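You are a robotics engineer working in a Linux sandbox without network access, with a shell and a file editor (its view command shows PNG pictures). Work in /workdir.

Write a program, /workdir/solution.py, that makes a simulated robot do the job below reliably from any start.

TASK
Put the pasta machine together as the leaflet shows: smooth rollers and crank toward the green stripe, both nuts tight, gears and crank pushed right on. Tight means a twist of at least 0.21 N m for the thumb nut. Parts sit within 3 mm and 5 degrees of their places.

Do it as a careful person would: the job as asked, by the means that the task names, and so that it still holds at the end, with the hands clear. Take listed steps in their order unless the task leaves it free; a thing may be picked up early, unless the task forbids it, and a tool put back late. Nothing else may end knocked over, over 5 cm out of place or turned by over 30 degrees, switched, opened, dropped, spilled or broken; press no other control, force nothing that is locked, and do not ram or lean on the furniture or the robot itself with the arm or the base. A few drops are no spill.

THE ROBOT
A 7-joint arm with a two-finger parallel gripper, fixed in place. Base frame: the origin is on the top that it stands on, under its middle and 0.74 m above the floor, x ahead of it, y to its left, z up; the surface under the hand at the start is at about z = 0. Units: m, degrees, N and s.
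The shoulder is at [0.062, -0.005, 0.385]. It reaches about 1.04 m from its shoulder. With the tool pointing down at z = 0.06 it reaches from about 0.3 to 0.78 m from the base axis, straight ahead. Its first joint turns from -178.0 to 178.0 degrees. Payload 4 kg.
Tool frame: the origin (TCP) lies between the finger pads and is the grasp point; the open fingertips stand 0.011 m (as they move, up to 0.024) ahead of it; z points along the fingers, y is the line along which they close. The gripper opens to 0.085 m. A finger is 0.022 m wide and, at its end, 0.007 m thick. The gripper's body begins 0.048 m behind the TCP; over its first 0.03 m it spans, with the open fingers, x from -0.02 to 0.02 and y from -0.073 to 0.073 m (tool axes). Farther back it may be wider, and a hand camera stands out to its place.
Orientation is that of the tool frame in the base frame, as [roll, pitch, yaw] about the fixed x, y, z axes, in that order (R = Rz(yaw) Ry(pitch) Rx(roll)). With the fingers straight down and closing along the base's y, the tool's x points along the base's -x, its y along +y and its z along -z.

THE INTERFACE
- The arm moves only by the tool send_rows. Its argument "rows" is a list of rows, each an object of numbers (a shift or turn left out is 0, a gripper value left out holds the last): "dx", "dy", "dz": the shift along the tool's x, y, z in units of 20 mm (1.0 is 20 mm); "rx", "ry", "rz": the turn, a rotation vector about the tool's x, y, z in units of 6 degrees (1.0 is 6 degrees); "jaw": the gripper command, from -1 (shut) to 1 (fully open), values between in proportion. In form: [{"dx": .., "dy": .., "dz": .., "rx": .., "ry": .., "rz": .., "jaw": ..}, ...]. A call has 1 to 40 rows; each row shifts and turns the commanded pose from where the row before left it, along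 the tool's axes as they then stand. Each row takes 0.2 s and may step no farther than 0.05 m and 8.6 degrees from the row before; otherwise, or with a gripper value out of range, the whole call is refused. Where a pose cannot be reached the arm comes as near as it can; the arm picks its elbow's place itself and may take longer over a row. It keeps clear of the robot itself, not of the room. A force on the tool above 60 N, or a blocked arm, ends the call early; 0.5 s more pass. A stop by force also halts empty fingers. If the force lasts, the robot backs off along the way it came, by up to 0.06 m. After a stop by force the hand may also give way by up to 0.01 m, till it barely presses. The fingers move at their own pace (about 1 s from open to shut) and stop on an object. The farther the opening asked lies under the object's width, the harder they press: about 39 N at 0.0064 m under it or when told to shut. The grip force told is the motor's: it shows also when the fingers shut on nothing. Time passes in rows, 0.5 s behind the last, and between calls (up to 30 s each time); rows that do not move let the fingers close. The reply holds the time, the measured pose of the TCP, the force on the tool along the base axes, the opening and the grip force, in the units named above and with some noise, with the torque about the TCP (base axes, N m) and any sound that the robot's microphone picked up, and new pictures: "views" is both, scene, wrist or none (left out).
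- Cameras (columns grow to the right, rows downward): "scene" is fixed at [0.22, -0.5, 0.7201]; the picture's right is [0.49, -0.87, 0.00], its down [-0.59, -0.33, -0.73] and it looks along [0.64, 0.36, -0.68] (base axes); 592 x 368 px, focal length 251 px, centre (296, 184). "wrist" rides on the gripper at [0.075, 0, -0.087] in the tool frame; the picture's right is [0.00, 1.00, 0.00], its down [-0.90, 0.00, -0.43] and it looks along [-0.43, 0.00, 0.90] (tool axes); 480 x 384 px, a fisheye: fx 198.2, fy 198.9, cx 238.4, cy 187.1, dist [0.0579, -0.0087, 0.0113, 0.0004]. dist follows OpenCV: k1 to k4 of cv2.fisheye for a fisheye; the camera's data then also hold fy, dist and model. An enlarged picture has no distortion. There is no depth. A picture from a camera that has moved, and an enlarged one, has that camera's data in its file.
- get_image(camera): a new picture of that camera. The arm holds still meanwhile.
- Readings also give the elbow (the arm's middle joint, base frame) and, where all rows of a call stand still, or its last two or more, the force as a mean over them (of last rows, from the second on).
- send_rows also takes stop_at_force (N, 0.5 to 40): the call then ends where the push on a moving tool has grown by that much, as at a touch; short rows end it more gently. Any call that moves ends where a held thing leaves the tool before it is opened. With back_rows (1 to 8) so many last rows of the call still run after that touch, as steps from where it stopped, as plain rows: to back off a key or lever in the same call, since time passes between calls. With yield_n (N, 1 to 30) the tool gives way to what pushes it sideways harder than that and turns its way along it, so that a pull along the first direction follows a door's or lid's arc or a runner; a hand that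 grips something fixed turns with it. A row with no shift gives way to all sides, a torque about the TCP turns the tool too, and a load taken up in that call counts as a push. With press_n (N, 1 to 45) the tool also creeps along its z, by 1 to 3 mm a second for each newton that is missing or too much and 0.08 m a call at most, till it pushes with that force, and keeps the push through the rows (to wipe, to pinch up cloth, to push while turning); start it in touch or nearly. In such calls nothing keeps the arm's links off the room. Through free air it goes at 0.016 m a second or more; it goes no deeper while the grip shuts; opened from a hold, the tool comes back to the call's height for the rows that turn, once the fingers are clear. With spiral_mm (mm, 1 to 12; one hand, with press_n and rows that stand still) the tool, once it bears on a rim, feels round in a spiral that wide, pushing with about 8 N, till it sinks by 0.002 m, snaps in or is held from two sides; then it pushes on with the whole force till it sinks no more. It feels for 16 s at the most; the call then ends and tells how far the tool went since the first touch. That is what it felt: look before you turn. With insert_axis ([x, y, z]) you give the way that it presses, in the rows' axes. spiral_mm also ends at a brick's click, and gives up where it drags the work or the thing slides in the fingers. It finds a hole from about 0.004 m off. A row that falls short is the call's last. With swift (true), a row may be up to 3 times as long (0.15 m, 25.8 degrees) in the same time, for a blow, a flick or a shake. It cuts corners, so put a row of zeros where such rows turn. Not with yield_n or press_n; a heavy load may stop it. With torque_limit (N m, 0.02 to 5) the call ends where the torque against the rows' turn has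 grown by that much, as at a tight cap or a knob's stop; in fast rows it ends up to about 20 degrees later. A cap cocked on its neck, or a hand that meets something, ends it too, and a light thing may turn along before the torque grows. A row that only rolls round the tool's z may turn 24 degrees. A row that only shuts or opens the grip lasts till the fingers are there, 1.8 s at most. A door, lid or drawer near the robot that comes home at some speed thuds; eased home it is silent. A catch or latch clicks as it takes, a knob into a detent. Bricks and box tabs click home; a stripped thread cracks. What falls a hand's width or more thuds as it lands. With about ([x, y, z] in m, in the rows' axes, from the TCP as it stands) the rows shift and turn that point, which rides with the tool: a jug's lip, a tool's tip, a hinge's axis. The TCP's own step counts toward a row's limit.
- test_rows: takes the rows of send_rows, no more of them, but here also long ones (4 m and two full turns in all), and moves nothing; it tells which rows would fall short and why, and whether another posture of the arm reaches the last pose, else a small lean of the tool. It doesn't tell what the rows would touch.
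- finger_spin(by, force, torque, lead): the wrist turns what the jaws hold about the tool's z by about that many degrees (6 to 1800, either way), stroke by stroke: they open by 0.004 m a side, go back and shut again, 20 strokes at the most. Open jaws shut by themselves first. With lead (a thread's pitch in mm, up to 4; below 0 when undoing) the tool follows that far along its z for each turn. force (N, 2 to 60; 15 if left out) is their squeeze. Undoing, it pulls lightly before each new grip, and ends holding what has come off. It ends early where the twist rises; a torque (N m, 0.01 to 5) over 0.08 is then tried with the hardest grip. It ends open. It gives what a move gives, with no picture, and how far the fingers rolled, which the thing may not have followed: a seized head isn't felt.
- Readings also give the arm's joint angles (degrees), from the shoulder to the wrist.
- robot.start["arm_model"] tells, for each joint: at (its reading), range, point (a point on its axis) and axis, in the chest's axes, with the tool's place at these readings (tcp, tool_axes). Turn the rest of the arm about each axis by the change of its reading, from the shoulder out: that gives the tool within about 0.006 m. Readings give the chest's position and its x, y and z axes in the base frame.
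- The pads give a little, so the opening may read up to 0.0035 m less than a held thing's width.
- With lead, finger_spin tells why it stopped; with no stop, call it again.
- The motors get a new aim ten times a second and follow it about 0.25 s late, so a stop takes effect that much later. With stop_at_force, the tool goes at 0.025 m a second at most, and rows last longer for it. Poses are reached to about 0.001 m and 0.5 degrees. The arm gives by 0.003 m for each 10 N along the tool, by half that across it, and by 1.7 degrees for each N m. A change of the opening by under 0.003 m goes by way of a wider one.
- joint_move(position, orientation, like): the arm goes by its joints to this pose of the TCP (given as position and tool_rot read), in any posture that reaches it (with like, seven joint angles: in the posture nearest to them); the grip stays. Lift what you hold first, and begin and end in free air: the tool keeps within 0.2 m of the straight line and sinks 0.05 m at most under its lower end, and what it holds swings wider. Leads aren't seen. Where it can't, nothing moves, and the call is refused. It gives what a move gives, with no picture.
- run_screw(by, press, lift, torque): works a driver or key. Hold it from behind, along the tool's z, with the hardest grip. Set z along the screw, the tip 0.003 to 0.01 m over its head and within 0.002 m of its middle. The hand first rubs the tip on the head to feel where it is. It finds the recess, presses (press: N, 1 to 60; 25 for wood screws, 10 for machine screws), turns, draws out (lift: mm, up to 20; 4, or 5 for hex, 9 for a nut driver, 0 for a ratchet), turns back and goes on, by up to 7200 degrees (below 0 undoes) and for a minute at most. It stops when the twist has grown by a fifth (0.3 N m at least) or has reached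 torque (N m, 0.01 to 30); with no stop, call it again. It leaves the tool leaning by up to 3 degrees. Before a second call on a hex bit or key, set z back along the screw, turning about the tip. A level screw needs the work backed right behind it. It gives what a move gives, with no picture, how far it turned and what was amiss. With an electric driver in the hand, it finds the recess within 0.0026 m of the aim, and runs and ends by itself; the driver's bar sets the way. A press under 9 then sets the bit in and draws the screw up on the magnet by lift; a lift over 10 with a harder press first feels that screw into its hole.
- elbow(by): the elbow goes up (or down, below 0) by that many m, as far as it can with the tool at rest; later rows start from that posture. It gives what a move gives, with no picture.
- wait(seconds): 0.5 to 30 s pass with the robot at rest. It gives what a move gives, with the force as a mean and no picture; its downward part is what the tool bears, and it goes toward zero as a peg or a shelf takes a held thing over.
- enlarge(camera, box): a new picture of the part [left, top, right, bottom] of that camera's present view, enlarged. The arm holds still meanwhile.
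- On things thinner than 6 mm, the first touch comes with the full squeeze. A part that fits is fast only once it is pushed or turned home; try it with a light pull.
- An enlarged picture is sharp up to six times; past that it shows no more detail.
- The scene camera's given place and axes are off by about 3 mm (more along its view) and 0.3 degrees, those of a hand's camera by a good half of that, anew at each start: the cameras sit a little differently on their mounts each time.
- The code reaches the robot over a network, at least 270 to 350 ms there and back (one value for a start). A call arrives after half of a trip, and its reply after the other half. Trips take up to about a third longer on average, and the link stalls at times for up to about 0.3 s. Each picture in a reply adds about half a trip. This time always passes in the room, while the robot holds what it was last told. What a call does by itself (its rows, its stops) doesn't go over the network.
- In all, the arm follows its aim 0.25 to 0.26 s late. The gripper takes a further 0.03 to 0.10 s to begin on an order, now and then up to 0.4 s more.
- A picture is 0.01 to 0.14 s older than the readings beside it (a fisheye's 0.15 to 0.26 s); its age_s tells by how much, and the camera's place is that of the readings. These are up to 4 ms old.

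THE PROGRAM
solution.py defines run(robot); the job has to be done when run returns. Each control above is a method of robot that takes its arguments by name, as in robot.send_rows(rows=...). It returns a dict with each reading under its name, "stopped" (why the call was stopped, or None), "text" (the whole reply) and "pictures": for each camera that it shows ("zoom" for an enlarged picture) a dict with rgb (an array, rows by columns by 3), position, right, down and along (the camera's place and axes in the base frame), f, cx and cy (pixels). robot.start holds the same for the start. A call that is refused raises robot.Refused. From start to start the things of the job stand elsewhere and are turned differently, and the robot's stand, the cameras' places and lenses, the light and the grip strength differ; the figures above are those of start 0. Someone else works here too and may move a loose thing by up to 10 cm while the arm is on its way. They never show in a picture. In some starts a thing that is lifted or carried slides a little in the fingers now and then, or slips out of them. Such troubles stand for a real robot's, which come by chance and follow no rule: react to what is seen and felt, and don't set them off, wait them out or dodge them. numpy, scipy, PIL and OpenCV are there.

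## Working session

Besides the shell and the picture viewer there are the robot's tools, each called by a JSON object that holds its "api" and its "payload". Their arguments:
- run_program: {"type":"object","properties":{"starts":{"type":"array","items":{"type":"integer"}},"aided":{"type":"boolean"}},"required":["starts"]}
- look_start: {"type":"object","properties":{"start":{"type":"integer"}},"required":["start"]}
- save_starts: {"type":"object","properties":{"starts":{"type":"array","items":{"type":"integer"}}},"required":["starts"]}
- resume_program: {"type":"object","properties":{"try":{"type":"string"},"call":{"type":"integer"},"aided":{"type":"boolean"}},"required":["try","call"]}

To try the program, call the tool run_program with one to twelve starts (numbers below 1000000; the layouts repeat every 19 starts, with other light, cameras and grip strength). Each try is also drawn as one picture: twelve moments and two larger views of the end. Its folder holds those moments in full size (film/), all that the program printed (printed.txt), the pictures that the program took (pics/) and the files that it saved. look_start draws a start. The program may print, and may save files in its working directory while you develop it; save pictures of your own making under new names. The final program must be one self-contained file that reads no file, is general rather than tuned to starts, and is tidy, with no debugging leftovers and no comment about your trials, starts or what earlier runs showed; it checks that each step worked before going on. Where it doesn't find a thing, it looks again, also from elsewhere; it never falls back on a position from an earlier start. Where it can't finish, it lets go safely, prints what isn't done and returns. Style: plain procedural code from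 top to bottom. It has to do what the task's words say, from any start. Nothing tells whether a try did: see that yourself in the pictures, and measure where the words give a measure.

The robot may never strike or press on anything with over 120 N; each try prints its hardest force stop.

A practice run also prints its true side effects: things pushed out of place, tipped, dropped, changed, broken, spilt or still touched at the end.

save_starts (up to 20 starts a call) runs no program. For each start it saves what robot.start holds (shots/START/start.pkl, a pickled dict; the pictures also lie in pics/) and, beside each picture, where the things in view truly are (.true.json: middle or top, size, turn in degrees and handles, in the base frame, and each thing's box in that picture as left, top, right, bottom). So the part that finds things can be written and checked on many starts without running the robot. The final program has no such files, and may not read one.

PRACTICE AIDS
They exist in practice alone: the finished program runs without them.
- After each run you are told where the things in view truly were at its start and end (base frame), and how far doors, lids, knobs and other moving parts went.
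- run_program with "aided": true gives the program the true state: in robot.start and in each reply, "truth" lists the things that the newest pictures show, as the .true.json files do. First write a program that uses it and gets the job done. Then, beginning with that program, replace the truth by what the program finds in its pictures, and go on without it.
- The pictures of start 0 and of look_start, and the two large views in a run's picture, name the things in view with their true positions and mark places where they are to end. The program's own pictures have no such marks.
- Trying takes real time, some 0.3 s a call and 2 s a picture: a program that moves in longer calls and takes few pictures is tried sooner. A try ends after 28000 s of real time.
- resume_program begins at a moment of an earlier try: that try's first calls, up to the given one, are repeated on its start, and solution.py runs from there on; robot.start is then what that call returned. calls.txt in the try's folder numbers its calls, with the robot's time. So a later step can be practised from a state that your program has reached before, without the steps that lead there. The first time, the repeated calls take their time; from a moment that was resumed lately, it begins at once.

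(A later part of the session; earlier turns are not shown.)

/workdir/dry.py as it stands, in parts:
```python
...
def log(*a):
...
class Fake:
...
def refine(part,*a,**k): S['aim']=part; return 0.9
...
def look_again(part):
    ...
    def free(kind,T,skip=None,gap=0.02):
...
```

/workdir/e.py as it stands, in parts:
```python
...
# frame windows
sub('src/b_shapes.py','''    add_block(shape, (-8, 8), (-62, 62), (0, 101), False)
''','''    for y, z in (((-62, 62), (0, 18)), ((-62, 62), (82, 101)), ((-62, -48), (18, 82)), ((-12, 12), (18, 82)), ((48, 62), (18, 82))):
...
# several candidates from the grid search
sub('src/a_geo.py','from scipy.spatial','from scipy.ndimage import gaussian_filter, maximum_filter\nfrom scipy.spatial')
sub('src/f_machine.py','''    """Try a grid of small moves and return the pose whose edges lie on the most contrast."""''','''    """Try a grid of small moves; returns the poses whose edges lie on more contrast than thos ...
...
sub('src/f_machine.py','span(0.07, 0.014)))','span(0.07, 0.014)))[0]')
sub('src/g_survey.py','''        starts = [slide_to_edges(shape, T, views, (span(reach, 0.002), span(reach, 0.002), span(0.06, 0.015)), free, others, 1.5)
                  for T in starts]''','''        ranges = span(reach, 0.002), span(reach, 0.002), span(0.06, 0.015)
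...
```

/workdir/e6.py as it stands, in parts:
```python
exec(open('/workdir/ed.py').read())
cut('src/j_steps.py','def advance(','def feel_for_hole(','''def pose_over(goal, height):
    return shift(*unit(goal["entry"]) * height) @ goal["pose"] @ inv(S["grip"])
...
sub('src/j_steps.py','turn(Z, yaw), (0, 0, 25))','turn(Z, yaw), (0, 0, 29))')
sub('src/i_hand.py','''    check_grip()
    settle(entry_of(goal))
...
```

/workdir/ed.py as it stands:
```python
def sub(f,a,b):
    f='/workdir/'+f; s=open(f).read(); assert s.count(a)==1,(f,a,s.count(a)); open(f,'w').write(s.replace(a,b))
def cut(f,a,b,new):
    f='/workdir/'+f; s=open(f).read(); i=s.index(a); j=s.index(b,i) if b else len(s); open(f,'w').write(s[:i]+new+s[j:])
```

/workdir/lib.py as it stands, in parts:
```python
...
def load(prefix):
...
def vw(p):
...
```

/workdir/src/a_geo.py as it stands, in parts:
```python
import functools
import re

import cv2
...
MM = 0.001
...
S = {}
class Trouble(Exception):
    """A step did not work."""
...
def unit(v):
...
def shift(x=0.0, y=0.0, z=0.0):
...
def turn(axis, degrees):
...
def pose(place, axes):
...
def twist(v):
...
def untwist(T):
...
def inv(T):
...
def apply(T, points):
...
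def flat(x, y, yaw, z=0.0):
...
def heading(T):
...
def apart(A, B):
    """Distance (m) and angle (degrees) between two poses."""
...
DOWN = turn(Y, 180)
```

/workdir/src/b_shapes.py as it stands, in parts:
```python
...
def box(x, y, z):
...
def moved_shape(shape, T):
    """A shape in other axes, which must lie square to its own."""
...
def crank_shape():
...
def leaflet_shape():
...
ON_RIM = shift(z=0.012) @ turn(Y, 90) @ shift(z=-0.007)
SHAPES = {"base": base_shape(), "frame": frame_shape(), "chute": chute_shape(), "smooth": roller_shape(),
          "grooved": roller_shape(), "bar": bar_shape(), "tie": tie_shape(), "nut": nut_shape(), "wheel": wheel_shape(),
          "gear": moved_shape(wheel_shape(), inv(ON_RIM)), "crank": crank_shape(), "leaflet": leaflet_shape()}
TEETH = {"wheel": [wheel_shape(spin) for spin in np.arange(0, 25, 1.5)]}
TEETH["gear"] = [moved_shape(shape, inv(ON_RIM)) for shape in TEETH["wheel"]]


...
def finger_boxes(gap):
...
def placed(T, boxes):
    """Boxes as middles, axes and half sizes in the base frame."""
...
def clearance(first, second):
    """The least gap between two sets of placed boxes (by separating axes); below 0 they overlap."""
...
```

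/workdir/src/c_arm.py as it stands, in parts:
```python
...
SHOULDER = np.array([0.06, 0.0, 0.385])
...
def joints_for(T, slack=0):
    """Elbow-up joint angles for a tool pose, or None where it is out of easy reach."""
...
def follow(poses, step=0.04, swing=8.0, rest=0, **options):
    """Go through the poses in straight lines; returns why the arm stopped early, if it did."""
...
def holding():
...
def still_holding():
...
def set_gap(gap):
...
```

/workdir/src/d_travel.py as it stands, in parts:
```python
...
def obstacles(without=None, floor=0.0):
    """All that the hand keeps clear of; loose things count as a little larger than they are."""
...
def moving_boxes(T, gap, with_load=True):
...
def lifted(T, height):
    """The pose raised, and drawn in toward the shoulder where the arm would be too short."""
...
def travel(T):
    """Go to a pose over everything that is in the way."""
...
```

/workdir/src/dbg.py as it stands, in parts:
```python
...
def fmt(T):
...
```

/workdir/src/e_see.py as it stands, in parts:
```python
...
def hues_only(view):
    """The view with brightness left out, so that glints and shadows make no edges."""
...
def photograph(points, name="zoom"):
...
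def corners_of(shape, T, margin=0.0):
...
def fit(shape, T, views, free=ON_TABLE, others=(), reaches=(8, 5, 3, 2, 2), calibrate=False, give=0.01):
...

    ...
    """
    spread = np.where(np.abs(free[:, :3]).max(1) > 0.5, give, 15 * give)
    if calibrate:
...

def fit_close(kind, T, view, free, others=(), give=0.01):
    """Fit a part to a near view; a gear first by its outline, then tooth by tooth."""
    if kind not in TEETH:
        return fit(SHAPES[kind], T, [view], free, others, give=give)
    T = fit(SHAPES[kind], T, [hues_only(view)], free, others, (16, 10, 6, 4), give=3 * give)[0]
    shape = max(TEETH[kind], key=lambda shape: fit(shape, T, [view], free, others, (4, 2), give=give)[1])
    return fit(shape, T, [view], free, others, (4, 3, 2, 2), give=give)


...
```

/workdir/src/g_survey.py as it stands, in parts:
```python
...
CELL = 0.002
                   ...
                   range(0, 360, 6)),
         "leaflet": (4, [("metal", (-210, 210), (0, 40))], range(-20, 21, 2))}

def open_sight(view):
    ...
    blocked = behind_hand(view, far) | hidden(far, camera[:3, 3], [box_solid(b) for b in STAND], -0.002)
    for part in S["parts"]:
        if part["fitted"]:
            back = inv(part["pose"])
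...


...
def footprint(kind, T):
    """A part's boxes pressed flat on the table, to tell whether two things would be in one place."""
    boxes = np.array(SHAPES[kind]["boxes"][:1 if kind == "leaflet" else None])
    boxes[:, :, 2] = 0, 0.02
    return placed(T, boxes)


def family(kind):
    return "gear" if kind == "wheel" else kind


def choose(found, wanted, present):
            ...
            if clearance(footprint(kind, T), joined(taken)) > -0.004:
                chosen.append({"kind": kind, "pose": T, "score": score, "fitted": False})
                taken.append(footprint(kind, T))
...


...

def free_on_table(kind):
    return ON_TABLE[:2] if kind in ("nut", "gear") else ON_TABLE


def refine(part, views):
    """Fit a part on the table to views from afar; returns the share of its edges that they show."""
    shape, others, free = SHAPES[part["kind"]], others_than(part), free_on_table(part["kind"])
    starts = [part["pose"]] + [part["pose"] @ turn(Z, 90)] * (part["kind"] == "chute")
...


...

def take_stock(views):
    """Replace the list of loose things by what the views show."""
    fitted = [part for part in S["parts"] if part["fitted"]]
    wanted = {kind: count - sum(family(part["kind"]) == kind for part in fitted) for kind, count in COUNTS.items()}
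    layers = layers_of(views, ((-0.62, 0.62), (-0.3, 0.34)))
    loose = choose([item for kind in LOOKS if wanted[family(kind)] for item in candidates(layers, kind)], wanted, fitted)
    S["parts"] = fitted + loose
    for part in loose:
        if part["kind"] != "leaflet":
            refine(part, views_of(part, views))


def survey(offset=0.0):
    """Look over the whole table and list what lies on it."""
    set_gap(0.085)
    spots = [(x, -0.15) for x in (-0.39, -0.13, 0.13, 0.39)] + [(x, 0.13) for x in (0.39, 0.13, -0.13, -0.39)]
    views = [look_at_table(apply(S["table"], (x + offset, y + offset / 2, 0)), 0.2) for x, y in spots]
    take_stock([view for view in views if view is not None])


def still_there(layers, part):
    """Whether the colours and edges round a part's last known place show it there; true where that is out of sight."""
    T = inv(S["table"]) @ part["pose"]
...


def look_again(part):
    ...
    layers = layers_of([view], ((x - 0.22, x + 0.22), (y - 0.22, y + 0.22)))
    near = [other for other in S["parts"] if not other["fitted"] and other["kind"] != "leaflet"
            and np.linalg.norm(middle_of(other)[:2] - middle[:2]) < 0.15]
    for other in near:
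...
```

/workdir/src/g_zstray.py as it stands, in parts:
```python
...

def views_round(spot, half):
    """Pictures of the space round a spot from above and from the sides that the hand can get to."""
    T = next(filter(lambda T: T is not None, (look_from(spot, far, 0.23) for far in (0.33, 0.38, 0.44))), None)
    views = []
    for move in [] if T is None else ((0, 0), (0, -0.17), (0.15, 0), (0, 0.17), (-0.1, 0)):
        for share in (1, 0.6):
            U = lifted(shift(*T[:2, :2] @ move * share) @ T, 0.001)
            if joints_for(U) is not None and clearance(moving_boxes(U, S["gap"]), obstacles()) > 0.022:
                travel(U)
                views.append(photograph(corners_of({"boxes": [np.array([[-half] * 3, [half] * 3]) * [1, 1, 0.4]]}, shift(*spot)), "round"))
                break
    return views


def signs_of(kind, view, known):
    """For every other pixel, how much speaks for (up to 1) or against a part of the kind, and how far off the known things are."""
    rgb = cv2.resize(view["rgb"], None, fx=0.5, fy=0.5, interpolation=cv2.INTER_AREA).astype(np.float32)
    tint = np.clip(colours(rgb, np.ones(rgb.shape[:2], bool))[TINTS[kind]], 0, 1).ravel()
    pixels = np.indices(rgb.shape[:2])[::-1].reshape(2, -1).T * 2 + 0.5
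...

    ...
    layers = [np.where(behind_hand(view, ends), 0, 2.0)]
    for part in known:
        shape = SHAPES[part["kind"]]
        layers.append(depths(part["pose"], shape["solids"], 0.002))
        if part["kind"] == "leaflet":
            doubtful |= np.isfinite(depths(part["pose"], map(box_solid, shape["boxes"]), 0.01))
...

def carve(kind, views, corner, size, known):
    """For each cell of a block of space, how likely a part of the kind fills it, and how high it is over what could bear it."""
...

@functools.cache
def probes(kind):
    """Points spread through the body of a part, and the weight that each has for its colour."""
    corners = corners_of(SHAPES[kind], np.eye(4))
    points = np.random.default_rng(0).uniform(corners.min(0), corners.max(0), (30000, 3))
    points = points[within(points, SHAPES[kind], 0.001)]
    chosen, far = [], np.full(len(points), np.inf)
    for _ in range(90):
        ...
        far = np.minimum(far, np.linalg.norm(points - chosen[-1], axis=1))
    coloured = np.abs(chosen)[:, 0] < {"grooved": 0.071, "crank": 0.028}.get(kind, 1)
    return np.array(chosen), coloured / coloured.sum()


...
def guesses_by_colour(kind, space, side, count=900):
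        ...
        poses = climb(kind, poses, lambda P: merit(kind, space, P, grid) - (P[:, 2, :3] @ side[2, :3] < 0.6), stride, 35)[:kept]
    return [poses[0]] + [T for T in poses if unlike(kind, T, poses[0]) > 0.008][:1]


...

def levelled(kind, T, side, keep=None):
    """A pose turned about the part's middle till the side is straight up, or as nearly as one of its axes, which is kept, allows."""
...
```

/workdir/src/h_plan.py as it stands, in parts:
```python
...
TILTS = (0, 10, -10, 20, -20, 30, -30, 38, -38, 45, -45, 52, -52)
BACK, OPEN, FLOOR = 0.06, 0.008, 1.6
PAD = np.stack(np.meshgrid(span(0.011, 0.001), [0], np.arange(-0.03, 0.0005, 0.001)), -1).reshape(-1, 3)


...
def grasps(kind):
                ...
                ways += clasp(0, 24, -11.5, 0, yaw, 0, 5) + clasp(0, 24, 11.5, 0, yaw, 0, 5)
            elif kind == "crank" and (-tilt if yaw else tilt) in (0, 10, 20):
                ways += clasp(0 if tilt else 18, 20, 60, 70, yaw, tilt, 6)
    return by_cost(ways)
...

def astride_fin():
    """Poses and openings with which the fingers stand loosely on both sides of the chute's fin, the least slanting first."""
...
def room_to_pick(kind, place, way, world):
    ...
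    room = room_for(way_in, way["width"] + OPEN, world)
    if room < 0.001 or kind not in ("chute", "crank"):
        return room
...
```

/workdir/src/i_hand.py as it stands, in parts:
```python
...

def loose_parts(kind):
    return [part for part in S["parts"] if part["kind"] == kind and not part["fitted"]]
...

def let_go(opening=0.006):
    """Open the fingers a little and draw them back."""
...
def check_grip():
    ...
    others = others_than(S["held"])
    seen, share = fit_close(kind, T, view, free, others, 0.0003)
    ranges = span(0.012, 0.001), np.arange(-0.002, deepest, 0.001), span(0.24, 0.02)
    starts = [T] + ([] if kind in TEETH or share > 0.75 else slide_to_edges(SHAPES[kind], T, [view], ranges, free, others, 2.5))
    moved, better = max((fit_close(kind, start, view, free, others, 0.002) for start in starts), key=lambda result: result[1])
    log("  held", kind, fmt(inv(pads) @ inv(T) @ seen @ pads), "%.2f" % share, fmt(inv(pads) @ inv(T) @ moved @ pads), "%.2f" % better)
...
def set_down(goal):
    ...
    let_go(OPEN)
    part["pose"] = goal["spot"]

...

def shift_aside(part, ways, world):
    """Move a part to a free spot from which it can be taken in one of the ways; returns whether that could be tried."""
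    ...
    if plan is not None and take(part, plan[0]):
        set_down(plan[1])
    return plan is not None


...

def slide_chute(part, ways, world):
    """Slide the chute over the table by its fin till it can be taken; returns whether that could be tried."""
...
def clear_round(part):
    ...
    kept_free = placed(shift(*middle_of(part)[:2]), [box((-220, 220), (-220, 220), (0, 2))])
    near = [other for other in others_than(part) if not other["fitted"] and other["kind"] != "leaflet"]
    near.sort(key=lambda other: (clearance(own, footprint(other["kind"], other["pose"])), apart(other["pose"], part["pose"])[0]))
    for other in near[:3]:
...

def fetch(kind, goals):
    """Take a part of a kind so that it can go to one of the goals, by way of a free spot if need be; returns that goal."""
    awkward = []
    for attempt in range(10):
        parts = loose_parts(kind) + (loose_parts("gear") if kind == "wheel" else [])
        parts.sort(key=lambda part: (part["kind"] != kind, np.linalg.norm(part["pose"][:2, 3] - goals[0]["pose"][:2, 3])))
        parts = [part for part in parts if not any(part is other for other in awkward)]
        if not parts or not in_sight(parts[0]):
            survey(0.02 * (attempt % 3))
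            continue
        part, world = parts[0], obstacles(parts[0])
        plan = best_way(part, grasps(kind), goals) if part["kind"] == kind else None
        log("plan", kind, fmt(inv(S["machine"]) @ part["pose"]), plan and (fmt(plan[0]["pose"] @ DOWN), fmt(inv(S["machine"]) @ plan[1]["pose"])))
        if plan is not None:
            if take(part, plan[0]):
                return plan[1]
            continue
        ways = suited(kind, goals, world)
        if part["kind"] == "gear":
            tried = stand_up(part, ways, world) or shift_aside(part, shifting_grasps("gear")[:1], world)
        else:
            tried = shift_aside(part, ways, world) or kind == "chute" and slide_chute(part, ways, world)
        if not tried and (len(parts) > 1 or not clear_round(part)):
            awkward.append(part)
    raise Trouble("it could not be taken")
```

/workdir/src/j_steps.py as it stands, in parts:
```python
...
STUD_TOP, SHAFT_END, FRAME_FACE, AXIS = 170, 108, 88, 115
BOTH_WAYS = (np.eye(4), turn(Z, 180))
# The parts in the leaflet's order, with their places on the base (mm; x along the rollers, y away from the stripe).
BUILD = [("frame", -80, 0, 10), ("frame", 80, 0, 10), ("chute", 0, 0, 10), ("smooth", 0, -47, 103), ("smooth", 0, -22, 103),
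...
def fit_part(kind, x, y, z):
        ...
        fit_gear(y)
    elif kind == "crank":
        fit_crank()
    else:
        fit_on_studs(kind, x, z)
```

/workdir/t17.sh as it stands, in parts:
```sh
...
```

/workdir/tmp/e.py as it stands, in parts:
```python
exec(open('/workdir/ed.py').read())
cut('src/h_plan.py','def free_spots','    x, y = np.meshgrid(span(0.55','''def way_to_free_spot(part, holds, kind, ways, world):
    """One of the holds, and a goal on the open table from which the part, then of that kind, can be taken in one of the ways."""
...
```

View /workdir/tmp/a.png

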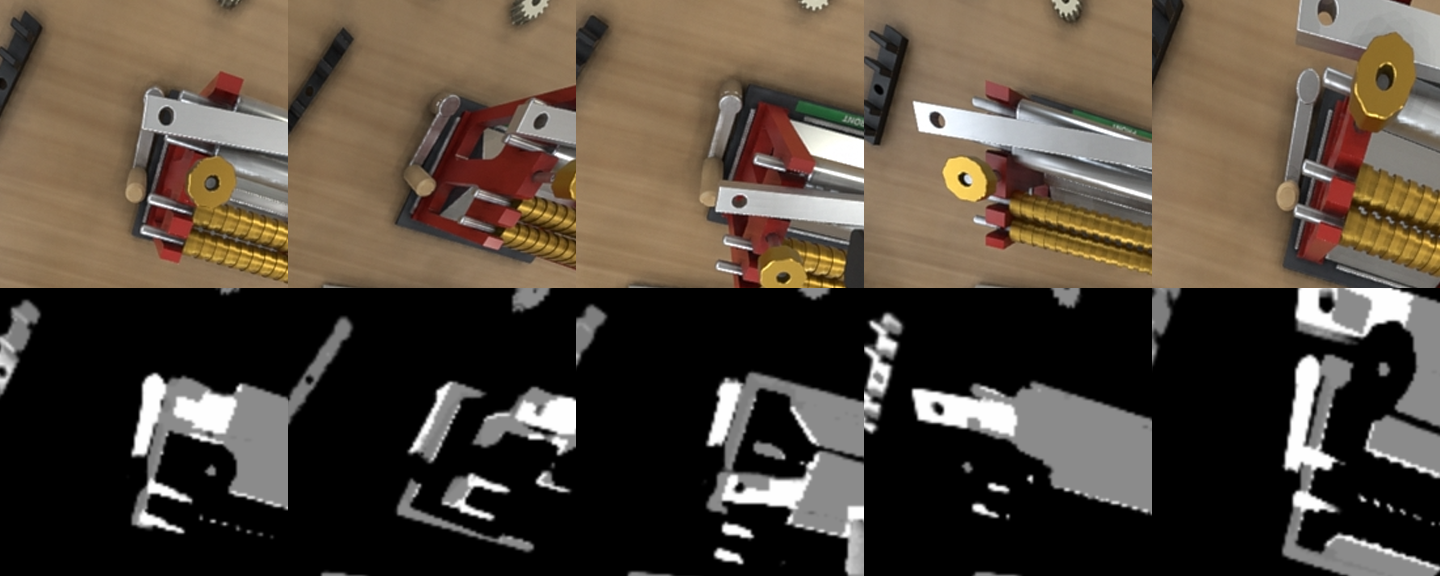

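```bash
cd /workdir && python3 - <<'EOF'
exec(open('/workdir/ed.py').read())
f='src/g_zstray.py'
sub(f,'''        layers.append(depths(part["pose"], shape["solids"], 0.002))
''','''        layers += [depths(part["pose"], [solid], 0.002) for solid in shape["solids"]]
''')
sub(f,'''    coloured = np.abs(chosen)[:, 0] < {"grooved": 0.071, "crank": 0.028}.get(kind, 1)
    return np.array(chosen), coloured / coloured.sum()
''','''    low, high = {"grooved": (-0.071, 0.071), "crank": (0.021, 0.028)}.get(kind, (-1, 1))
    coloured = np.array([low < point[0] < high for point in chosen])
    return np.array(chosen), coloured / coloured.sum()
''')
sub(f,'''    return [poses[0]] + [T for T in poses if unlike(kind, T, poses[0]) > 0.008][:1]
''','''    middle = shift(*apply(poses[0], weights @ points))
    return [poses[0], middle @ turn(Z, 180) @ inv(middle) @ poses[0]] + [T for T in poses if unlike(kind, T, poses[0]) > 0.008][:1]
''')
EOF
OMP_NUM_THREADS=1 bash t17.sh | grep -v "^    .*XX" | awk 'NR%3!=0'
```

```text
020:004_scene_chute 7.6s 4 [(array([-274.,   34.,   42.]), 12)]
    0.59 0.53 0.46 0.80 [-269.   35.   36.] (-267.3 34.9 11.2 | -12.0 -0.2 89.4)
020:012_scene_smooth 8.0s 4 [(array([-243., -110.,   12.]), 90)]
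    0.72 0.58 0.90 0.75 [-243. -110.   10.] (-243.1 -107.6 -1.4 | -9.9 0.2 -179.1)
020:020_scene_grooved 7.9s 4 [(array([128., -86.,  12.]), 90)]
    0.73 0.46 0.88 0.77 [129. -86.  11.] (129.1 -97.3 8.5 | 78.8 -0.5 -177.9)
020:028_scene_frame 15.2s 4 [(array([-109.,   18.,   62.]), 25)]
    0.71 0.41 0.63 0.86 [-112.   18.   61.] (-135.5 15.4 5.5 | 0.3 -24.7 -174.6)
020:036_scene_frame 17.4s 4 [(array([121., -64.,  31.]), 89)]
    0.65 0.46 0.59 0.81 [120. -64.  30.] (72.4 -24.6 29.9 | -55.9 88.9 -95.4)
020:092_scene_tie 11.9s 4 [(array([ -29., -125.,    5.]), 180)]
    0.86 0.69 0.89 0.90 [ -29. -125.    5.] (-28.9 -124.8 10.0 | -179.0 -0.0 -14.4)
020:100_scene_nut 7.6s 4 [(array([-209.,  -50.,   14.]), 90)]
    0.75 0.39 0.84 0.81 [-209.  -49.   13.] (-215.4 -49.9 12.5 | 34.9 -82.7 154.8)
022:003_scene_bar 11.5s 4 [(array([-99.,  -1., 130.]), 0)]
    0.35 0.36 0.10 0.89 [-99.  -0. 130.] (-97.7 -0.4 118.6 | 0.2 -3.0 0.6)
022:011_scene_bar 10.5s 4 [(array([270., -34.,  11.]), 180)]
    0.66 0.37 0.61 0.81 [269. -34.  11.] (269.5 -33.7 22.4 | 179.8 -0.1 -22.1)
022:019_scene_tie 10.9s 4 [(array([ 36., -36., 137.]), 3)]
    0.55 0.53 0.24 0.96 [ 36. -35. 136.] (36.6 -34.4 131.5 | -3.2 3.4 -179.8)
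022:027_scene_nut 8.2s 4 [(array([-98., -14., 148.]), 0)]
    0.87 0.46 0.82 0.95 [-97. -14. 148.] (-97.6 -14.0 140.7 | -0.9 0.9 -22.5)
022:035_scene_nut 8.5s 4 []
    0.48 0.46 0.25 0.84 [ 80.   0. 167.] (80.1 0.5 160.0 | -0.3 0.3 -54.5)
022:132_scene_crank 19.8s 4 [(array([120., -19.,  29.]), 18)]
    0.57 0.41 0.35 0.87 [119. -19.  29.] (131.6 -63.7 3.0 | -90.8 -72.1 93.6)
```

```bash
cd /workdir && cp -r src tmp/src_c6a && python3 - <<'EOF'
exec(open('/workdir/ed.py').read())
f='src/g_zstray.py'
sub(f,'''        layers += [depths(part["pose"], [solid], 0.002) for solid in shape["solids"]]
''','''        pieces = [[solid] for solid in shape["solids"]] if shape["rods"] else [shape["solids"]]
        layers += [depths(part["pose"], solids, 0.002) for solids in pieces]
''')
cut(f,'def views_round(','def signs_of(','''def views_round(spot, half):
    """Pictures of the space round a spot from above and from the sides that the hand can get to."""
    out = spot[:2] - SHOULDER[:2]
    aims = [np.r_[SHOULDER[:2] + unit(out) * far, spot[2]] for far in (np.linalg.norm(out), np.clip(np.linalg.norm(out), 0.38, 0.7))]
    above = next((T for aim in aims for far in (0.3, 0.36, 0.42) if (T := look_from(aim, far, 0.25)) is not None), None)
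    block = corners_of({"boxes": [np.outer([-half, half], [1, 1, 0.4])]}, shift(*spot))
    views = []
    for move in [] if above is None else ((0, 0), (0, -0.17), (0.15, 0), (0, 0.17), (-0.1, 0)):
        for share in (1, 0.6):
            T = lifted(shift(*above[:2, :2] @ move * share) @ above, 0.001)
            if joints_for(T) is not None and clearance(moving_boxes(T, S["gap"]), obstacles()) > 0.022:
                travel(T)
                views.append(photograph(block, "round"))
                break
    return views


''')
sub(f,'def signs_of(kind, view, known):','def signs_of(kind, view):')
sub(f,'''    for part in known:
        shape =''','''    for part in S["parts"]:
        shape =''')
sub(f,'def carve(kind, views, corner, size, known):','def carve(kind, views, corner, size):')
sub(f,'signs_of(kind, view, known)\n','signs_of(kind, view)\n')
sub(f,'''    for part in known:
        if part["kind"] != "leaflet":''','''    for part in S["parts"]:
        if part["kind"] != "leaflet":''')
sub(f,'''@functools.cache
def probes(kind):
    """Points spread through the body of a part, and the weight that each has for its colour."""
    corners = corners_of(SHAPES[kind], np.eye(4))
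    points = np.random.default_rng(0).uniform(corners.min(0), corners.max(0), (30000, 3))
    points = points[within(points, SHAPES[kind], 0.001)]
''','''def body_points(kind, shrink):
    corners = corners_of(SHAPES[kind], np.eye(4))
    points = RANDOM.uniform(corners.min(0), corners.max(0), (30000, 3))
    return points[within(points, SHAPES[kind], shrink)]


@functools.cache
def probes(kind):
    """Points spread through the body of a part, and the weight that each has for its colour."""
    points = body_points(kind, 0.001)
''')
cut(f,'def levelled(',None,'''def turned_in_place(kind, T, turned):
    middle = shift(*middle_of({"kind": kind, "pose": np.eye(4)}))
    return T @ middle @ turned @ inv(middle)


def levelled(kind, T, side=UPRIGHT, keep=np.zeros(3)):
    """A pose turned till the side is up, or as nearly so as an axis of the part allows that is kept as it lies."""
    up = unit(T[2, :3] - keep * (T[2, :3] @ keep) + 1e-9)
    return turned_in_place(kind, T, pose([0, 0, 0], Rotation.align_vectors([up], [side[2, :3]])[0].as_matrix()))


def distinct(kind, poses):
    chosen = []
    for T in poses:
        if all(unlike(kind, T, other) > 0.003 for other in chosen):
            chosen.append(T)
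    return chosen


def find_fallen(kind, views, spot):
    """Search the views for a part near a spot; returns its likeliest pose and the share of its edges that they show."""
    space = carve(kind, views, np.r_[spot[:2] - 0.2, -0.006], (134, 134, 74))
    length = np.eye(3)[np.ptp(probes(kind)[0], axis=0).argmax()]
    starts = []
    for side in SIDES[kind]:
        for T in guesses_by_colour(kind, space, side):
            starts += [T, levelled(kind, T, side)] + [levelled(kind, T, side, length)] * int(abs(length @ side[2, :3]) < 0.5)
    for stride, blur, count, kept in ((0.012, 3, 40, 6), (0.008, 2, 100, 4)):
        rated = []
        for T in distinct(kind, starts):
            matches = edges_to_match(SHAPES[kind], T, views, others_than({"pose": T}), blur, 70)

            def rate(poses):
                return contrast(matches, poses) + 0.15 * merit(kind, space, poses)

            best = climb(kind, np.tile(T, (count, 1, 1)), rate, stride, 40)[:1]
            rated.append((rate(best)[0], best[0]))
        starts = [T for score, T in sorted(rated, key=lambda item: -item[0])[:kept]]
    fits = [fit_close(kind, T, views, np.eye(6), others_than({"pose": T}), 0.004) for T in starts]
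    merits = merit(kind, space, np.array([T for T, share in fits]))
    for (T, share), m in zip(fits, merits): log("    found", kind, fmt(inv(S["machine"]) @ T), "share %.2f merit %.2f" % (share, m))
    T, share = fits[np.argmax([share * max(0.2 + m, 0) ** 0.4 for (T, share), m in zip(fits, merits)])]
    return T, share * (merit(kind, space, T[None])[0] > 0.03)


def as_it_lies(kind, T):
    """A loose part at a pose, with the upper of its alike sides as its top; it is astray unless it lies level on the table."""
    T, kind = T @ OTHER_WAY_UP.get(kind, UPRIGHT), family(kind)
    if kind in ("smooth", "grooved"):
        T = levelled(kind, T, keep=X)
    elif kind in ("tie", "nut", "gear") and T[2, 2] < 0:
        T = turned_in_place(kind, T, OVER)
    options = [(kind, T)]
    if kind == "gear":
        options.append(("wheel", levelled("wheel", T @ inv(ON_RIM), keep=X)))
    elif kind == "crank":
        options.append(("crank over", T @ CRANK_OVER))
    for name, found in options:
        level = levelled(name, found)
        level = flat(*level[:2, 3], heading(level))
        if np.abs(corners_of(SHAPES[name], level) - corners_of(SHAPES[name], found)).max() < 0.0045:
            return {"kind": name, "pose": level, "fitted": False, "astray": False}
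    return {"kind": kind, "pose": T, "fitted": False, "astray": True}


def search(kind, spot):
    """Look from all sides for a part that may lie anyhow near a spot, and list it; returns whether it was found."""
    set_gap(0.085)
    spot = np.r_[spot[:2], 0.05]
    for half, enough in ((0.15, 0.45), (0.03 + np.abs(probes(kind)[0] - probes(kind)[0].mean(0)).max() / 2, 0.62)):
        views = views_round(spot, half)
        T, share = find_fallen(kind, views, spot) if len(views) > 2 else (None, 0)
        if share < enough:
            return False
        spot = middle_of({"kind": kind, "pose": T})
    S["parts"].append(dict(as_it_lies(kind, T), fresh=True))
    log("  FOUND", S["parts"][-1]["kind"], S["parts"][-1]["astray"], fmt(inv(S["machine"]) @ S["parts"][-1]["pose"]))
    return True


def odd_spots(layers, kind):
    """Up to three spots of the table that show a kind's colour where no listed part lies."""
    tint = np.clip(layers[12][TINTS[kind]], 0, 1)
    spots = np.dstack([layers["corner"] + CELL * np.moveaxis(np.indices(tint.shape)[::-1], 0, -1), np.zeros(tint.shape)])
    on_top = np.all((spots > TABLE_TOP[0] + 0.01) & (spots < TABLE_TOP[1] + 0.001), axis=2)
    spots = apply(S["table"], spots)
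    tint = gaussian_filter(tint * on_top * (room_on_table(spots, obstacles()) > 0.012), 4)
    peaks = (tint == maximum_filter(tint, 61)) & (tint > 0.15)
    return list(spots[peaks][np.argsort(-tint[peaks])][:3])


def loose_parts(kind):
    return [part for part in S["parts"] if family(part["kind"]) == family(kind) and not part["fitted"]]


def forget(part):
    S["parts"] = [other for other in S["parts"] if other is not part]
    return middle_of(part)


def in_sight(part):
    """Look at a part anew; returns whether it was seen well."""
    if part["astray"]:
        return part.pop("fresh", False)
    view = look_again(part)
    return view is not None and refine(part, [view]) > 0.35


def find_again(kind, spots):
    """Look for a part that is missing from the list: round the spots, then over the whole table and the machine."""
    kind = family(kind)
    if any(search(kind, spot) for spot in spots):
        return
    for offset in (0.0, 0.04):
        layers = survey(offset)
        spots = [forget(part) for part in loose_parts(kind) if not part["astray"] and not in_sight(part)]
        if sum(family(part["kind"]) == kind for part in S["parts"]) == COUNTS[kind]:
            return
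        round_machine = [apply(S["machine"], (0.1 * side, -2 * offset, 0)) for side in (-1, 1)]
        if any(search(kind, spot) for spot in spots + odd_spots(layers, kind) + round_machine):
            return
    raise Trouble("a %s was not found" % NAMES[kind])
''')
# shapes
sub('src/b_shapes.py','''SHAPES = {"base"''','''CRANK_OVER = shift(z=0.01) @ turn(X, 180) @ shift(z=-0.01)
OTHER_WAY_UP = {"wheel": ON_RIM, "crank over": CRANK_OVER}
SHAPES = {"base"''')
sub('src/b_shapes.py','''"crank": crank_shape(), "leaflet": leaflet_shape()}''','''"crank": crank_shape(),
          "crank over": moved_shape(crank_shape(), CRANK_OVER), "leaflet": leaflet_shape()}
NAMES = {"frame": "side frame", "chute": "chute", "smooth": "smooth roller", "grooved": "grooved roller", "bar": "bearing bar",
         "tie": "tie bar", "nut": "thumb nut", "gear": "gear", "crank": "crank"}''')
sub('src/e_see.py','''def fit_close(kind, T, view, free, others=(), give=0.01):
    """Fit a part to a near view; a gear first by its outline, then tooth by tooth."""
    if kind not in TEETH:
        return fit(SHAPES[kind], T, [view], free, others, give=give)
    T = fit(SHAPES[kind], T, [hues_only(view)], free, others, (16, 10, 6, 4), give=3 * give)[0]
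    shape = max(TEETH[kind], key=lambda shape: fit(shape, T, [view], free, others, (4, 2), give=give)[1])
    return fit(shape, T, [view], free, others, (4, 3, 2, 2), give=give)''','''def fit_close(kind, T, views, free, others=(), give=0.01):
    """Fit a part to near views; a gear first by its outline, then tooth by tooth."""
    if kind not in TEETH:
        return fit(SHAPES[kind], T, views, free, others, give=give)
    reaches = (16, 10, 6, 4) if len(views) == 1 else (6, 4)
    T = fit(SHAPES[kind], T, [hues_only(view) for view in views], free, others, reaches, give=3 * give)[0]
    shape = max(TEETH[kind], key=lambda shape: fit(shape, T, views, free, others, (4, 2), give=give)[1])
    return fit(shape, T, views, free, others, (4, 3, 2, 2), give=give)''')
g='src/g_survey.py'
sub(g,'''         "leaflet": (4,''','''         "crank over": (12, [("metal", (0, 28), (-10, 10)), ("metal", (23, 28), (-78, -10)), ("any", (28, 78), (-80, -60))],
                        range(0, 360, 6)),
         "leaflet": (4,''')
sub(g,'''    return "gear" if kind == "wheel" else kind''','''    return {"wheel": "gear", "crank over": "crank"}.get(kind, kind)''')
sub(g,'''"score": score, "fitted": False})''','''"score": score, "fitted": False, "astray": False})''')
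sub(g,'''    boxes = np.array(SHAPES[kind]["boxes"][:1 if kind == "leaflet" else None])
    boxes[:, :, 2] = 0, 0.02
    return placed(T, boxes)''','''    boxes = np.array(SHAPES[kind]["boxes"][:1 if kind == "leaflet" else None])
    if T[2, 2] > 0.999:
        boxes[:, :, 2] = -T[2, 3], 0.02
    return placed(T, boxes)''')
sub(g,'''def free_on_table(kind):
    return ON_TABLE[:2] if kind in ("nut", "gear") else ON_TABLE
''','''def level_moves(part):
    """The twists, in a part's own axes, that slide it and turn it as on a table."""
    moves = ON_TABLE[:2] if part["kind"] in ("nut", "gear") else ON_TABLE
    return (moves.reshape(-1, 3) @ part["pose"][:3, :3]).reshape(-1, 6) if part["astray"] else moves
''')
sub(g,'free_on_table(part["kind"])','level_moves(part)')
cut(g,'def take_stock(','def still_there(','''def take_stock(views):
    """Replace the list of the things that lie properly on the table by what the views show; returns their colours."""
    kept = [part for part in S["parts"] if part["fitted"] or part["astray"]]
    wanted = {kind: count - sum(family(part["kind"]) == kind for part in kept) for kind, count in COUNTS.items()}
    layers = layers_of(views, ((-0.62, 0.62), (-0.3, 0.34)))
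    loose = choose([item for kind in LOOKS if wanted[family(kind)] for item in candidates(layers, kind)], wanted, kept)
    S["parts"] = kept + loose
    for part in loose:
        if part["kind"] != "leaflet":
            refine(part, views_of(part, views))
    return layers


def survey(offset=0.0):
    """Look over the whole table and list what lies on it; returns its colours."""
    set_gap(0.085)
    spots = [(x, -0.15) for x in (-0.39, -0.13, 0.13, 0.39)] + [(x, 0.13) for x in (0.39, 0.13, -0.13, -0.39)]
    views = [look_at_table(apply(S["table"], (x + offset, y + offset / 2, 0)), 0.2) for x, y in spots]
    return take_stock([view for view in views if view is not None])


''')
sub(g,'''    near = [other for other in S["parts"] if not other["fitted"] and other["kind"] != "leaflet"
''','''    near = [other for other in S["parts"] if not (other["fitted"] or other["astray"] or other["kind"] == "leaflet")
''')
sub('src/e_see.py','spread = np.where(np.abs(free[:, :3]).max(1) > 0.5, give, 15 * give)','spread = np.where(np.linalg.norm(free[:, 3:], axis=1) < 0.5, give, 15 * give)')
h='src/h_plan.py'
sub(h,'''            elif kind == "crank" and (-tilt if yaw else tilt) in (0, 10, 20):
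                ways += clasp(0 if tilt else 18, 20, 60, 70, yaw, tilt, 6)''','''            elif family(kind) == "crank" and (-tilt if yaw else tilt) in (0, 10, 20):
                ways += clasp(0 if tilt else 18, 20, 60, 70 if kind == "crank" else -70, yaw, tilt, 6)''')
sub(h,'''            elif kind == "crank":
                for y in (25, 35, 45):
                    ways += pinch(abs(y - 35) / 3, 5, 25.5, y, yaw + 90, tilt, 4, 16.5)
                for x, y in ((5, 0), (10, 0), (48, 70), (64, 70)):
                    ways += clasp(5, 20, x, y, yaw, tilt, 6)''','''            elif family(kind) == "crank":
                side = 1 if kind == "crank" else -1
                for y in (25, 35, 45):
                    ways += pinch(abs(y - 35) / 3, 5, 25.5, side * y, yaw + 90, tilt, 4, 16.5)
                for x, y in ((5, 0), (10, 0), (48, 70), (64, 70)):
                    ways += clasp(5, 20, x, side * y, yaw, tilt, 6)''')
sub(h,'''    if room < 0.001 or kind not in ("chute", "crank"):''','''    if room < 0.001 or "lying" in way or family(kind) not in ("chute", "crank"):''')
sub(h,'def astride_fin():','''# Where a part that lies anyhow can be held: width, closing line, the axis that it is round about (if any), region.
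ROLLER_SITES = [(24, Y, X, box((-45, 45), (0, 0), (12, 12)))]
SITES = {"frame": [(16, X, None, box((0, 0), (-62, 62), (18, 124))), (24, Y, None, box((-7, 7), (0, 0), (35, 75)))],
         "chute": [(12, Y, None, box((-40, 40), (0, 0), (48, 60)))], "smooth": ROLLER_SITES, "grooved": ROLLER_SITES,
         "bar": [(16, X, None, box((0, 0), (-50, 50), (14, 22)))]
         + [(32.6, Y, None, box((-9, 9), (y, y), (-2, 12))) for y in (-34.5, 34.5)],
         "tie": [(18, Y, None, box((-60, 60), (0, 0), (1, 9))), (10, Z, None, box((-60, 60), (-7, 7), (5, 5)))],
         "nut": [(27.7, Y, Z, box((0, 0), (0, 0), (2, 12))), (14, Z, None, box((-12, 12), (-12, 12), (7, 7)))],
         "gear": [(24, Y, Z, box((0, 0), (0, 0), (2, 12))), (14, Z, None, box((-10, 10), (-10, 10), (7, 7)))],
         "crank": [(5, X, None, box((25.5, 25.5), (15, 55), (5, 15))), (13, Z, None, box((25.5, 25.5), (15, 55), (10, 10))),
                   (20, Y, X, box((36, 74), (70, 70), (10, 10))), (20, Y, X, box((4, 18), (0, 0), (10, 10)))]}


def ways_to_rest(kind):
    """The kinds as which a part can be laid on the table, the most useful first, each with the poses that it may have."""
    either_side = [UPRIGHT, turned_in_place(kind, UPRIGHT, OVER)]
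    if kind in ("smooth", "grooved"):
        return [(kind, [turned_in_place(kind, UPRIGHT, turn(X, roll)) for roll in range(-60, 61, 10)])]
    if kind == "gear":
        return [("wheel", [ON_RIM @ turn(Z, spin) for spin in range(0, 360, 10)]), (kind, either_side)]
    if kind == "bar":
        return [(kind, [UPRIGHT]), (kind, [shift(z=0.008) @ turn(Y, side) @ shift(z=-0.011) for side in (-90, 90)])]
    if kind == "crank":
        return [(kind, [UPRIGHT]), ("crank over", [CRANK_OVER])]
    if kind == "tie":
        return [(kind, either_side), (kind, [shift(z=0.0104) @ turn(X, roll) @ shift(z=-0.005) for roll in (-45, 45, -135, 135)])]
    return [(kind, either_side if kind == "nut" else [UPRIGHT])]


def holds_from_any_side(part, rests):
    """Grasps on a part that lies anyhow, each with a pose in which it can be laid down, the cheapest first."""
    kind, shape = part["kind"], SHAPES[part["kind"]]
    body = np.vstack([body_points(kind, 0)[:1500], outline(shape, Z, 0.0015)[0]])
    holds = []
    for _ in range(40000):
        width, closing, axis, region = SITES[kind][RANDOM.integers(len(SITES[kind]))]
        rest = rests[RANDOM.integers(len(rests))]
        spin, swing, aside, deep = RANDOM.uniform([0, 0, -0.007, 0.0035], [360, 360, 0.007, 0.011])
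        tip = pose(RANDOM.uniform(*region), (UPRIGHT if axis is None else turn(axis, spin))[:3, :3] @ np.roll(np.eye(3), closing.argmax() - 1, 0))
        tip = tip @ turn(Y, swing) @ shift(aside, 0, deep)
        slants = np.degrees(np.arccos(np.clip([-T[2] @ tip[:, 2] for T in (part["pose"], rest)], -1, 1)))
        if slants.max() > 56:
            continue
        way = grasp(slants.sum() / 2, width, tip)
        fingers = np.array(finger_boxes(way["width"] + OPEN))
        higher = max(FLOOR * MM - corners_of({"boxes": fingers}, rest @ way["pose"])[:, 2].min(), 0)
        bearing = np.all([within(apply(tip, PAD + Y * side * (width / 2 - 1.2) * MM), shape, 0) for side in (-1, 1)], axis=0)
        if higher > 0.012 or bearing.sum() < 18:
            continue
        points = apply(inv(way["pose"]), body)[:, None]
        if np.all((points > fingers[:, 0] - 0.0007) & (points < fingers[:, 1] + 0.0007), axis=2).any():
            continue
        lever = np.linalg.norm(apply(tip, PAD[bearing].mean(0)) - body[:1500].mean(0))
        cost = way["cost"] + 2500 / bearing.sum() + 700 * lever + 4000 * higher
        holds += [dict(way, cost=cost, pose=way["pose"] @ turned, lying=shift(z=higher) @ rest) for turned in BOTH_WAYS]
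        if len(holds) > 1500:
            break
    return by_cost(holds)


def astride_fin():''')
sub(h,'BACK, OPEN, FLOOR = 0.06, 0.008, 1.6\n','BACK, OPEN, FLOOR = 0.06, 0.008, 1.6\nBOTH_WAYS = (np.eye(4), turn(Z, 180))\n')
sub('src/j_steps.py','BOTH_WAYS = (np.eye(4), turn(Z, 180))\n','')
i='src/i_hand.py'
cut(i,'def loose_parts(','def let_go(','''def draw_out():
    """Draw the held part slowly clear of what it lay on or in; returns whether it came free."""
    start, world, boxes = S["tool"], obstacles(), SHAPES[S["held"]["kind"]]["boxes"]
    paths = []
    for way in (Z, -start[:3, 2]):
        path = [shift(*way * far) @ start for far in np.arange(0.025, 0.22, 0.01)]
        clear = [clearance(placed(T @ S["grip"], boxes), world) > 0.008 for T in path[:-1]] + [True]
        paths.append(path[:clear.index(True) + 1])
    for path in sorted(paths, key=lambda path: room_for(path, S["gap"], world) < 0):
        if not follow(path[-1:], step=0.005, stop_at_force=10) or not holding():
            return True
        follow([start], step=0.005, stop_at_force=10)
    return False


def take(part, way):
    """Grip a loose part and lift it; returns whether it is in the hand."""
    kind, G = part["kind"], way["pose"]
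    part["tries"] = part.get("tries", 0) + 1
    set_gap(way["width"] + OPEN)
    travel(part["pose"] @ G @ shift(z=-BACK))
    before = part["pose"]
    close = photograph(corners_of(SHAPES[kind], before, 0.012), "close_" + kind)
    seen, share = fit_close(kind, before, [close], level_moves(part), others_than(part))
    log("  close", kind, fmt(inv(before) @ seen), "%.2f" % share)
    if share < 0.4 or apart(before, seen)[0] > 0.005:
        return False
    part["pose"] = seen
    T = seen @ G
    if follow([T @ shift(z=-0.035), T], rest=1, stop_at_force=6) and apart(S["tool"], T)[0] > 0.002:
        follow([T @ shift(z=-BACK)])
        return False
    off = untwist(inv(S["tool"]) @ T) * [1, 0, 1, 0, 1, 0]
    set_gap(0)
    S["held"], S["grip"], S["width"] = part, twist(off) @ inv(G), way["width"]
    if not holding() or (part["astray"] and not draw_out()):
        let_go(OPEN)
        return False
    if not part["astray"]:
        follow([shift(z=0.025) @ S["tool"]], step=0.008)
    still_holding()
    part["tries"] = 0
    return True


''')
sub(i,'fit_close(kind, T, view, free, others, 0.0003)','fit_close(kind, T, [view], free, others, 0.0003)')
sub(i,'fit_close(kind, start, view, free, others, 0.002)','fit_close(kind, start, [view], free, others, 0.002)')
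cut(i,'    part["pose"] = goal["spot"]','def shift_aside(','''    part.update(as_it_lies(part["kind"], goal["pose"]))


''')
sub(i,'''        set_down(plan[1])
        part["kind"] = "wheel"
''','''        set_down(plan[1])
''')
sub(i,'def slide_chute(','''def lay_down(part):
    """Bring a part that is astray to a free spot, turning it at least part of the way up; returns whether that could be tried."""
    world = obstacles(part)
    for kind, rests in ways_to_rest(part["kind"]):
        holds = (hold for hold in holds_from_any_side(part, rests) if room_to_pick(part["kind"], part["pose"], hold, world) >= 0.001)
        easy = [way for way in grasps(kind) or shifting_grasps(kind) if way["cost"] < 15]
        plan = way_to_free_spot(part, list(itertools.islice(holds, 40)), kind, easy, world)
        log("stage lay", kind, plan and (plan[0]["width"], round(plan[0]["cost"]), fmt(plan[0]["pose"] @ DOWN), fmt(inv(S["machine"]) @ plan[1]["pose"])))
        if plan is not None:
            if take(part, plan[0]):
                set_down(plan[1])
            return True
    return False


def slide_chute(''')
sub(i,'''if not other["fitted"] and other["kind"] != "leaflet"]
    near.sort''','''if not (other["fitted"] or other["astray"] or other["kind"] == "leaflet")]
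    near.sort''')
cut(i,'def fetch(',None,'''def fetch(kind, goals):
    """Take a part of a kind so that it can go to one of the goals, by way of a free spot if need be; returns that goal."""
    awkward = []
    for attempt in range(14):
        if not loose_parts(kind):
            find_again(kind, [])
        parts = [part for part in loose_parts(kind) if not any(part is other for other in awkward)]
        if not parts:
            break
        part = min(parts, key=lambda part: (not part["astray"], part["kind"] != kind, apart(part["pose"], goals[0]["pose"])[0]))
        if part.get("tries", 0) > 1 or not in_sight(part):
            find_again(kind, [forget(part)])
            continue
        world = obstacles(part)
        fitting = [dict(goal, pose=goal["pose"] @ CRANK_OVER) for goal in goals] if part["kind"] == "crank over" else goals
        plan = best_way(part, grasps(part["kind"]), fitting)
        log("plan", part["kind"], fmt(inv(S["machine"]) @ part["pose"]), plan and (fmt(plan[0]["pose"] @ DOWN), fmt(inv(S["machine"]) @ plan[1]["pose"])))
        if plan is not None:
            if take(part, plan[0]):
                return plan[1]
            continue
        if part["astray"]:
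            tried = lay_down(part)
        elif part["kind"] == "gear":
            tried = stand_up(part, suited(kind, goals, world), world) or shift_aside(part, shifting_grasps("gear")[:1], world)
        else:
            ways = suited(part["kind"], fitting, world)
            tried = shift_aside(part, ways, world) or kind == "chute" and slide_chute(part, ways, world)
        if not tried and (len(parts) > 1 or not clear_round(part)):
            awkward.append(part)
    raise Trouble("it could not be taken")
''')
sub('src/a_geo.py','import functools\n','import functools\nimport itertools\n')
EOF
grep -n "NAMES" m1.py dry.py x3.py | head; cat > tmp/q.py <<'EOF'
exec(open('lib.py').read())
import collections
R=collections.defaultdict(list)
for run in ('019_start26','019_start33'):
    P=load(run); S.update(mount=P['info']['mount'],machine=P['info']['machine'],held=None)
    ks=[k for k in P if '_check_' in k]
    for n,k in enumerate(ks):
        p=P[k]; S['parts']=p['parts']; v=vw(p); out=[]
        for m in (n,n+1):
            if m>=len(BUILD): continue
            kind,x,y,z=BUILD[m]; T=S['machine']@shift(x*MM,y*MM,z*MM)
            if kind=='crank': T=crank_at(88,-90)
            oth=[q for q in S['parts'] if not(q['fitted'] and apart(q['pose'],T)[0]<0.02 and q['kind']==kind)]
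            if len(visible_edges(SHAPES[kind],T,v,oth)[0])<10: out.append('-'); continue
            U,s=fit_close(kind,T,[v],np.eye(6)[:3],oth,0.001)
            out.append('%s %.2f %s'%(kind,s,np.round(untwist(inv(T)@U)[:3]*1000,1)))
        print(k,' | absent: '.join(out))
EOF
python3 tmp/q.py
```

```text
m1.py:47:NAMES = "frame1 frame2 chute roller1 roller2 roller3 roller4 bar1 bar2 tie nut1 nut2 gear1 gear2 gear3 gear4 crank".split()
m1.py:48:STEPS = [("setup", setup)] + [(n, step_for(k)) for k, n in enumerate(NAMES)] + [("final", final)]
027_check_frame frame 0.86 [-0.5 -0.5 -0.3] | absent: -
032_check_frame frame 0.87 [-0.3  0.  -0.3] | absent: chute 0.33 [ 0.5 -2.8  4.2]
050_check_chute chute 0.91 [-0.   0.3  1.2] | absent: smooth 0.93 [ 0.   1.4 -0.6]
066_check_smooth smooth 0.78 [-1.1 -1.  -1.4] | absent: smooth 0.43 [-2.  -2.4 -0.2]
071_check_smooth smooth 0.92 [-0.6 -2.  -0.9] | absent: grooved 0.24 [-0.1  0.7 -0.8]
076_check_grooved grooved 0.83 [-0.6 -0.7 -1.4] | absent: grooved 0.38 [-1.5 -1.8 -0. ]
084_check_grooved grooved 0.75 [-1.1 -0.4 -0.3] | absent: bar 0.62 [ 0.7 -0.2 -1. ]
089_check_bar bar 0.53 [-0.6 -0.3  0.1] | absent: -
094_check_bar bar 0.87 [ 0.2 -0.2 -0.3] | absent: tie 0.31 [ 0.   0.1 -0.4]
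102_check_tie tie 1.00 [-0.8 -0.5 -0.1] | absent: nut 0.38 [-0.4  0.2 -0.2]
107_check_nut nut 0.71 [-0.3  0.4  0.4] | absent: -
115_check_nut nut 0.78 [ 0.4 -0.1 -0.1] | absent: -
123_check_wheel wheel 0.81 [-0.2 -0.4 -0.5] | absent: wheel 0.00 [-0.  -0.1 -0. ]
131_check_wheel wheel 0.69 [ 0.9  0.5 -0.3] | absent: wheel 0.16 [ 1.2 -0.3  1. ]
139_check_wheel wheel 0.71 [-1.3  0.7 -0.3] | absent: wheel 0.21 [ 1.9 -2.2  0.9]
147_check_wheel wheel 0.86 [-0.7  0.7 -1. ] | absent: -
152_check_crank crank 0.48 [ 0.1  0.3 -1.4]
027_check_frame frame 0.87 [ 0.7 -1.2 -0.1] | absent: -
032_check_frame frame 0.86 [ 1.1  0.9 -0.3] | absent: chute 0.14 [0.6 0.1 0.4]
038_check_chute chute 0.77 [0.5 0.2 0.9] | absent: smooth 1.00 [-0.   1.5 -0.6]
046_check_smooth smooth 0.84 [ 0.1 -0.9 -2.4] | absent: smooth 0.29 [-0.1 -3.9 -0.8]
054_check_smooth smooth 0.93 [ 1.  -1.4 -0.9] | absent: grooved 0.19 [-0.5 -0.2  0. ]
059_check_grooved grooved 0.76 [ 0.5 -0.7 -1.8] | absent: grooved 0.34 [ 0.4 -1.6 -0.7]
064_check_grooved grooved 0.73 [-0.1  0.4  0. ] | absent: bar 0.72 [ 1.7 -0.4 -1.4]
069_check_bar bar 0.86 [-0.6 -0.8 -0.7] | absent: -
074_check_bar bar 0.93 [ 0.3  0.2 -0.2] | absent: tie 0.42 [ 0.2 -0.  -0.9]
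079_check_tie tie 0.99 [ 0.8  0.8 -0.5] | absent: nut 0.45 [-0.2  0.3 -0.3]
084_check_nut nut 0.77 [-0.2 -0.6 -0.2] | absent: -
101_check_nut nut 0.70 [-0.2  0.3  0.4] | absent: -
109_check_wheel wheel 0.74 [-0.8 -0.4 -0.8] | absent: wheel 0.00 [0. 0. 0.]
117_check_wheel wheel 0.72 [-1.2 -1.3 -0.5] | absent: wheel 0.22 [ 0.2 -1.1  0.3]
125_check_wheel wheel 0.90 [-1.   0.1 -0.6] | absent: wheel 0.31 [ 1.7 -3.1  0.6]
133_check_wheel wheel 0.83 [-1.   0.1 -0.7] | absent: -
138_check_crank crank 0.44 [ 0.8 -0.4 -0.2]
```

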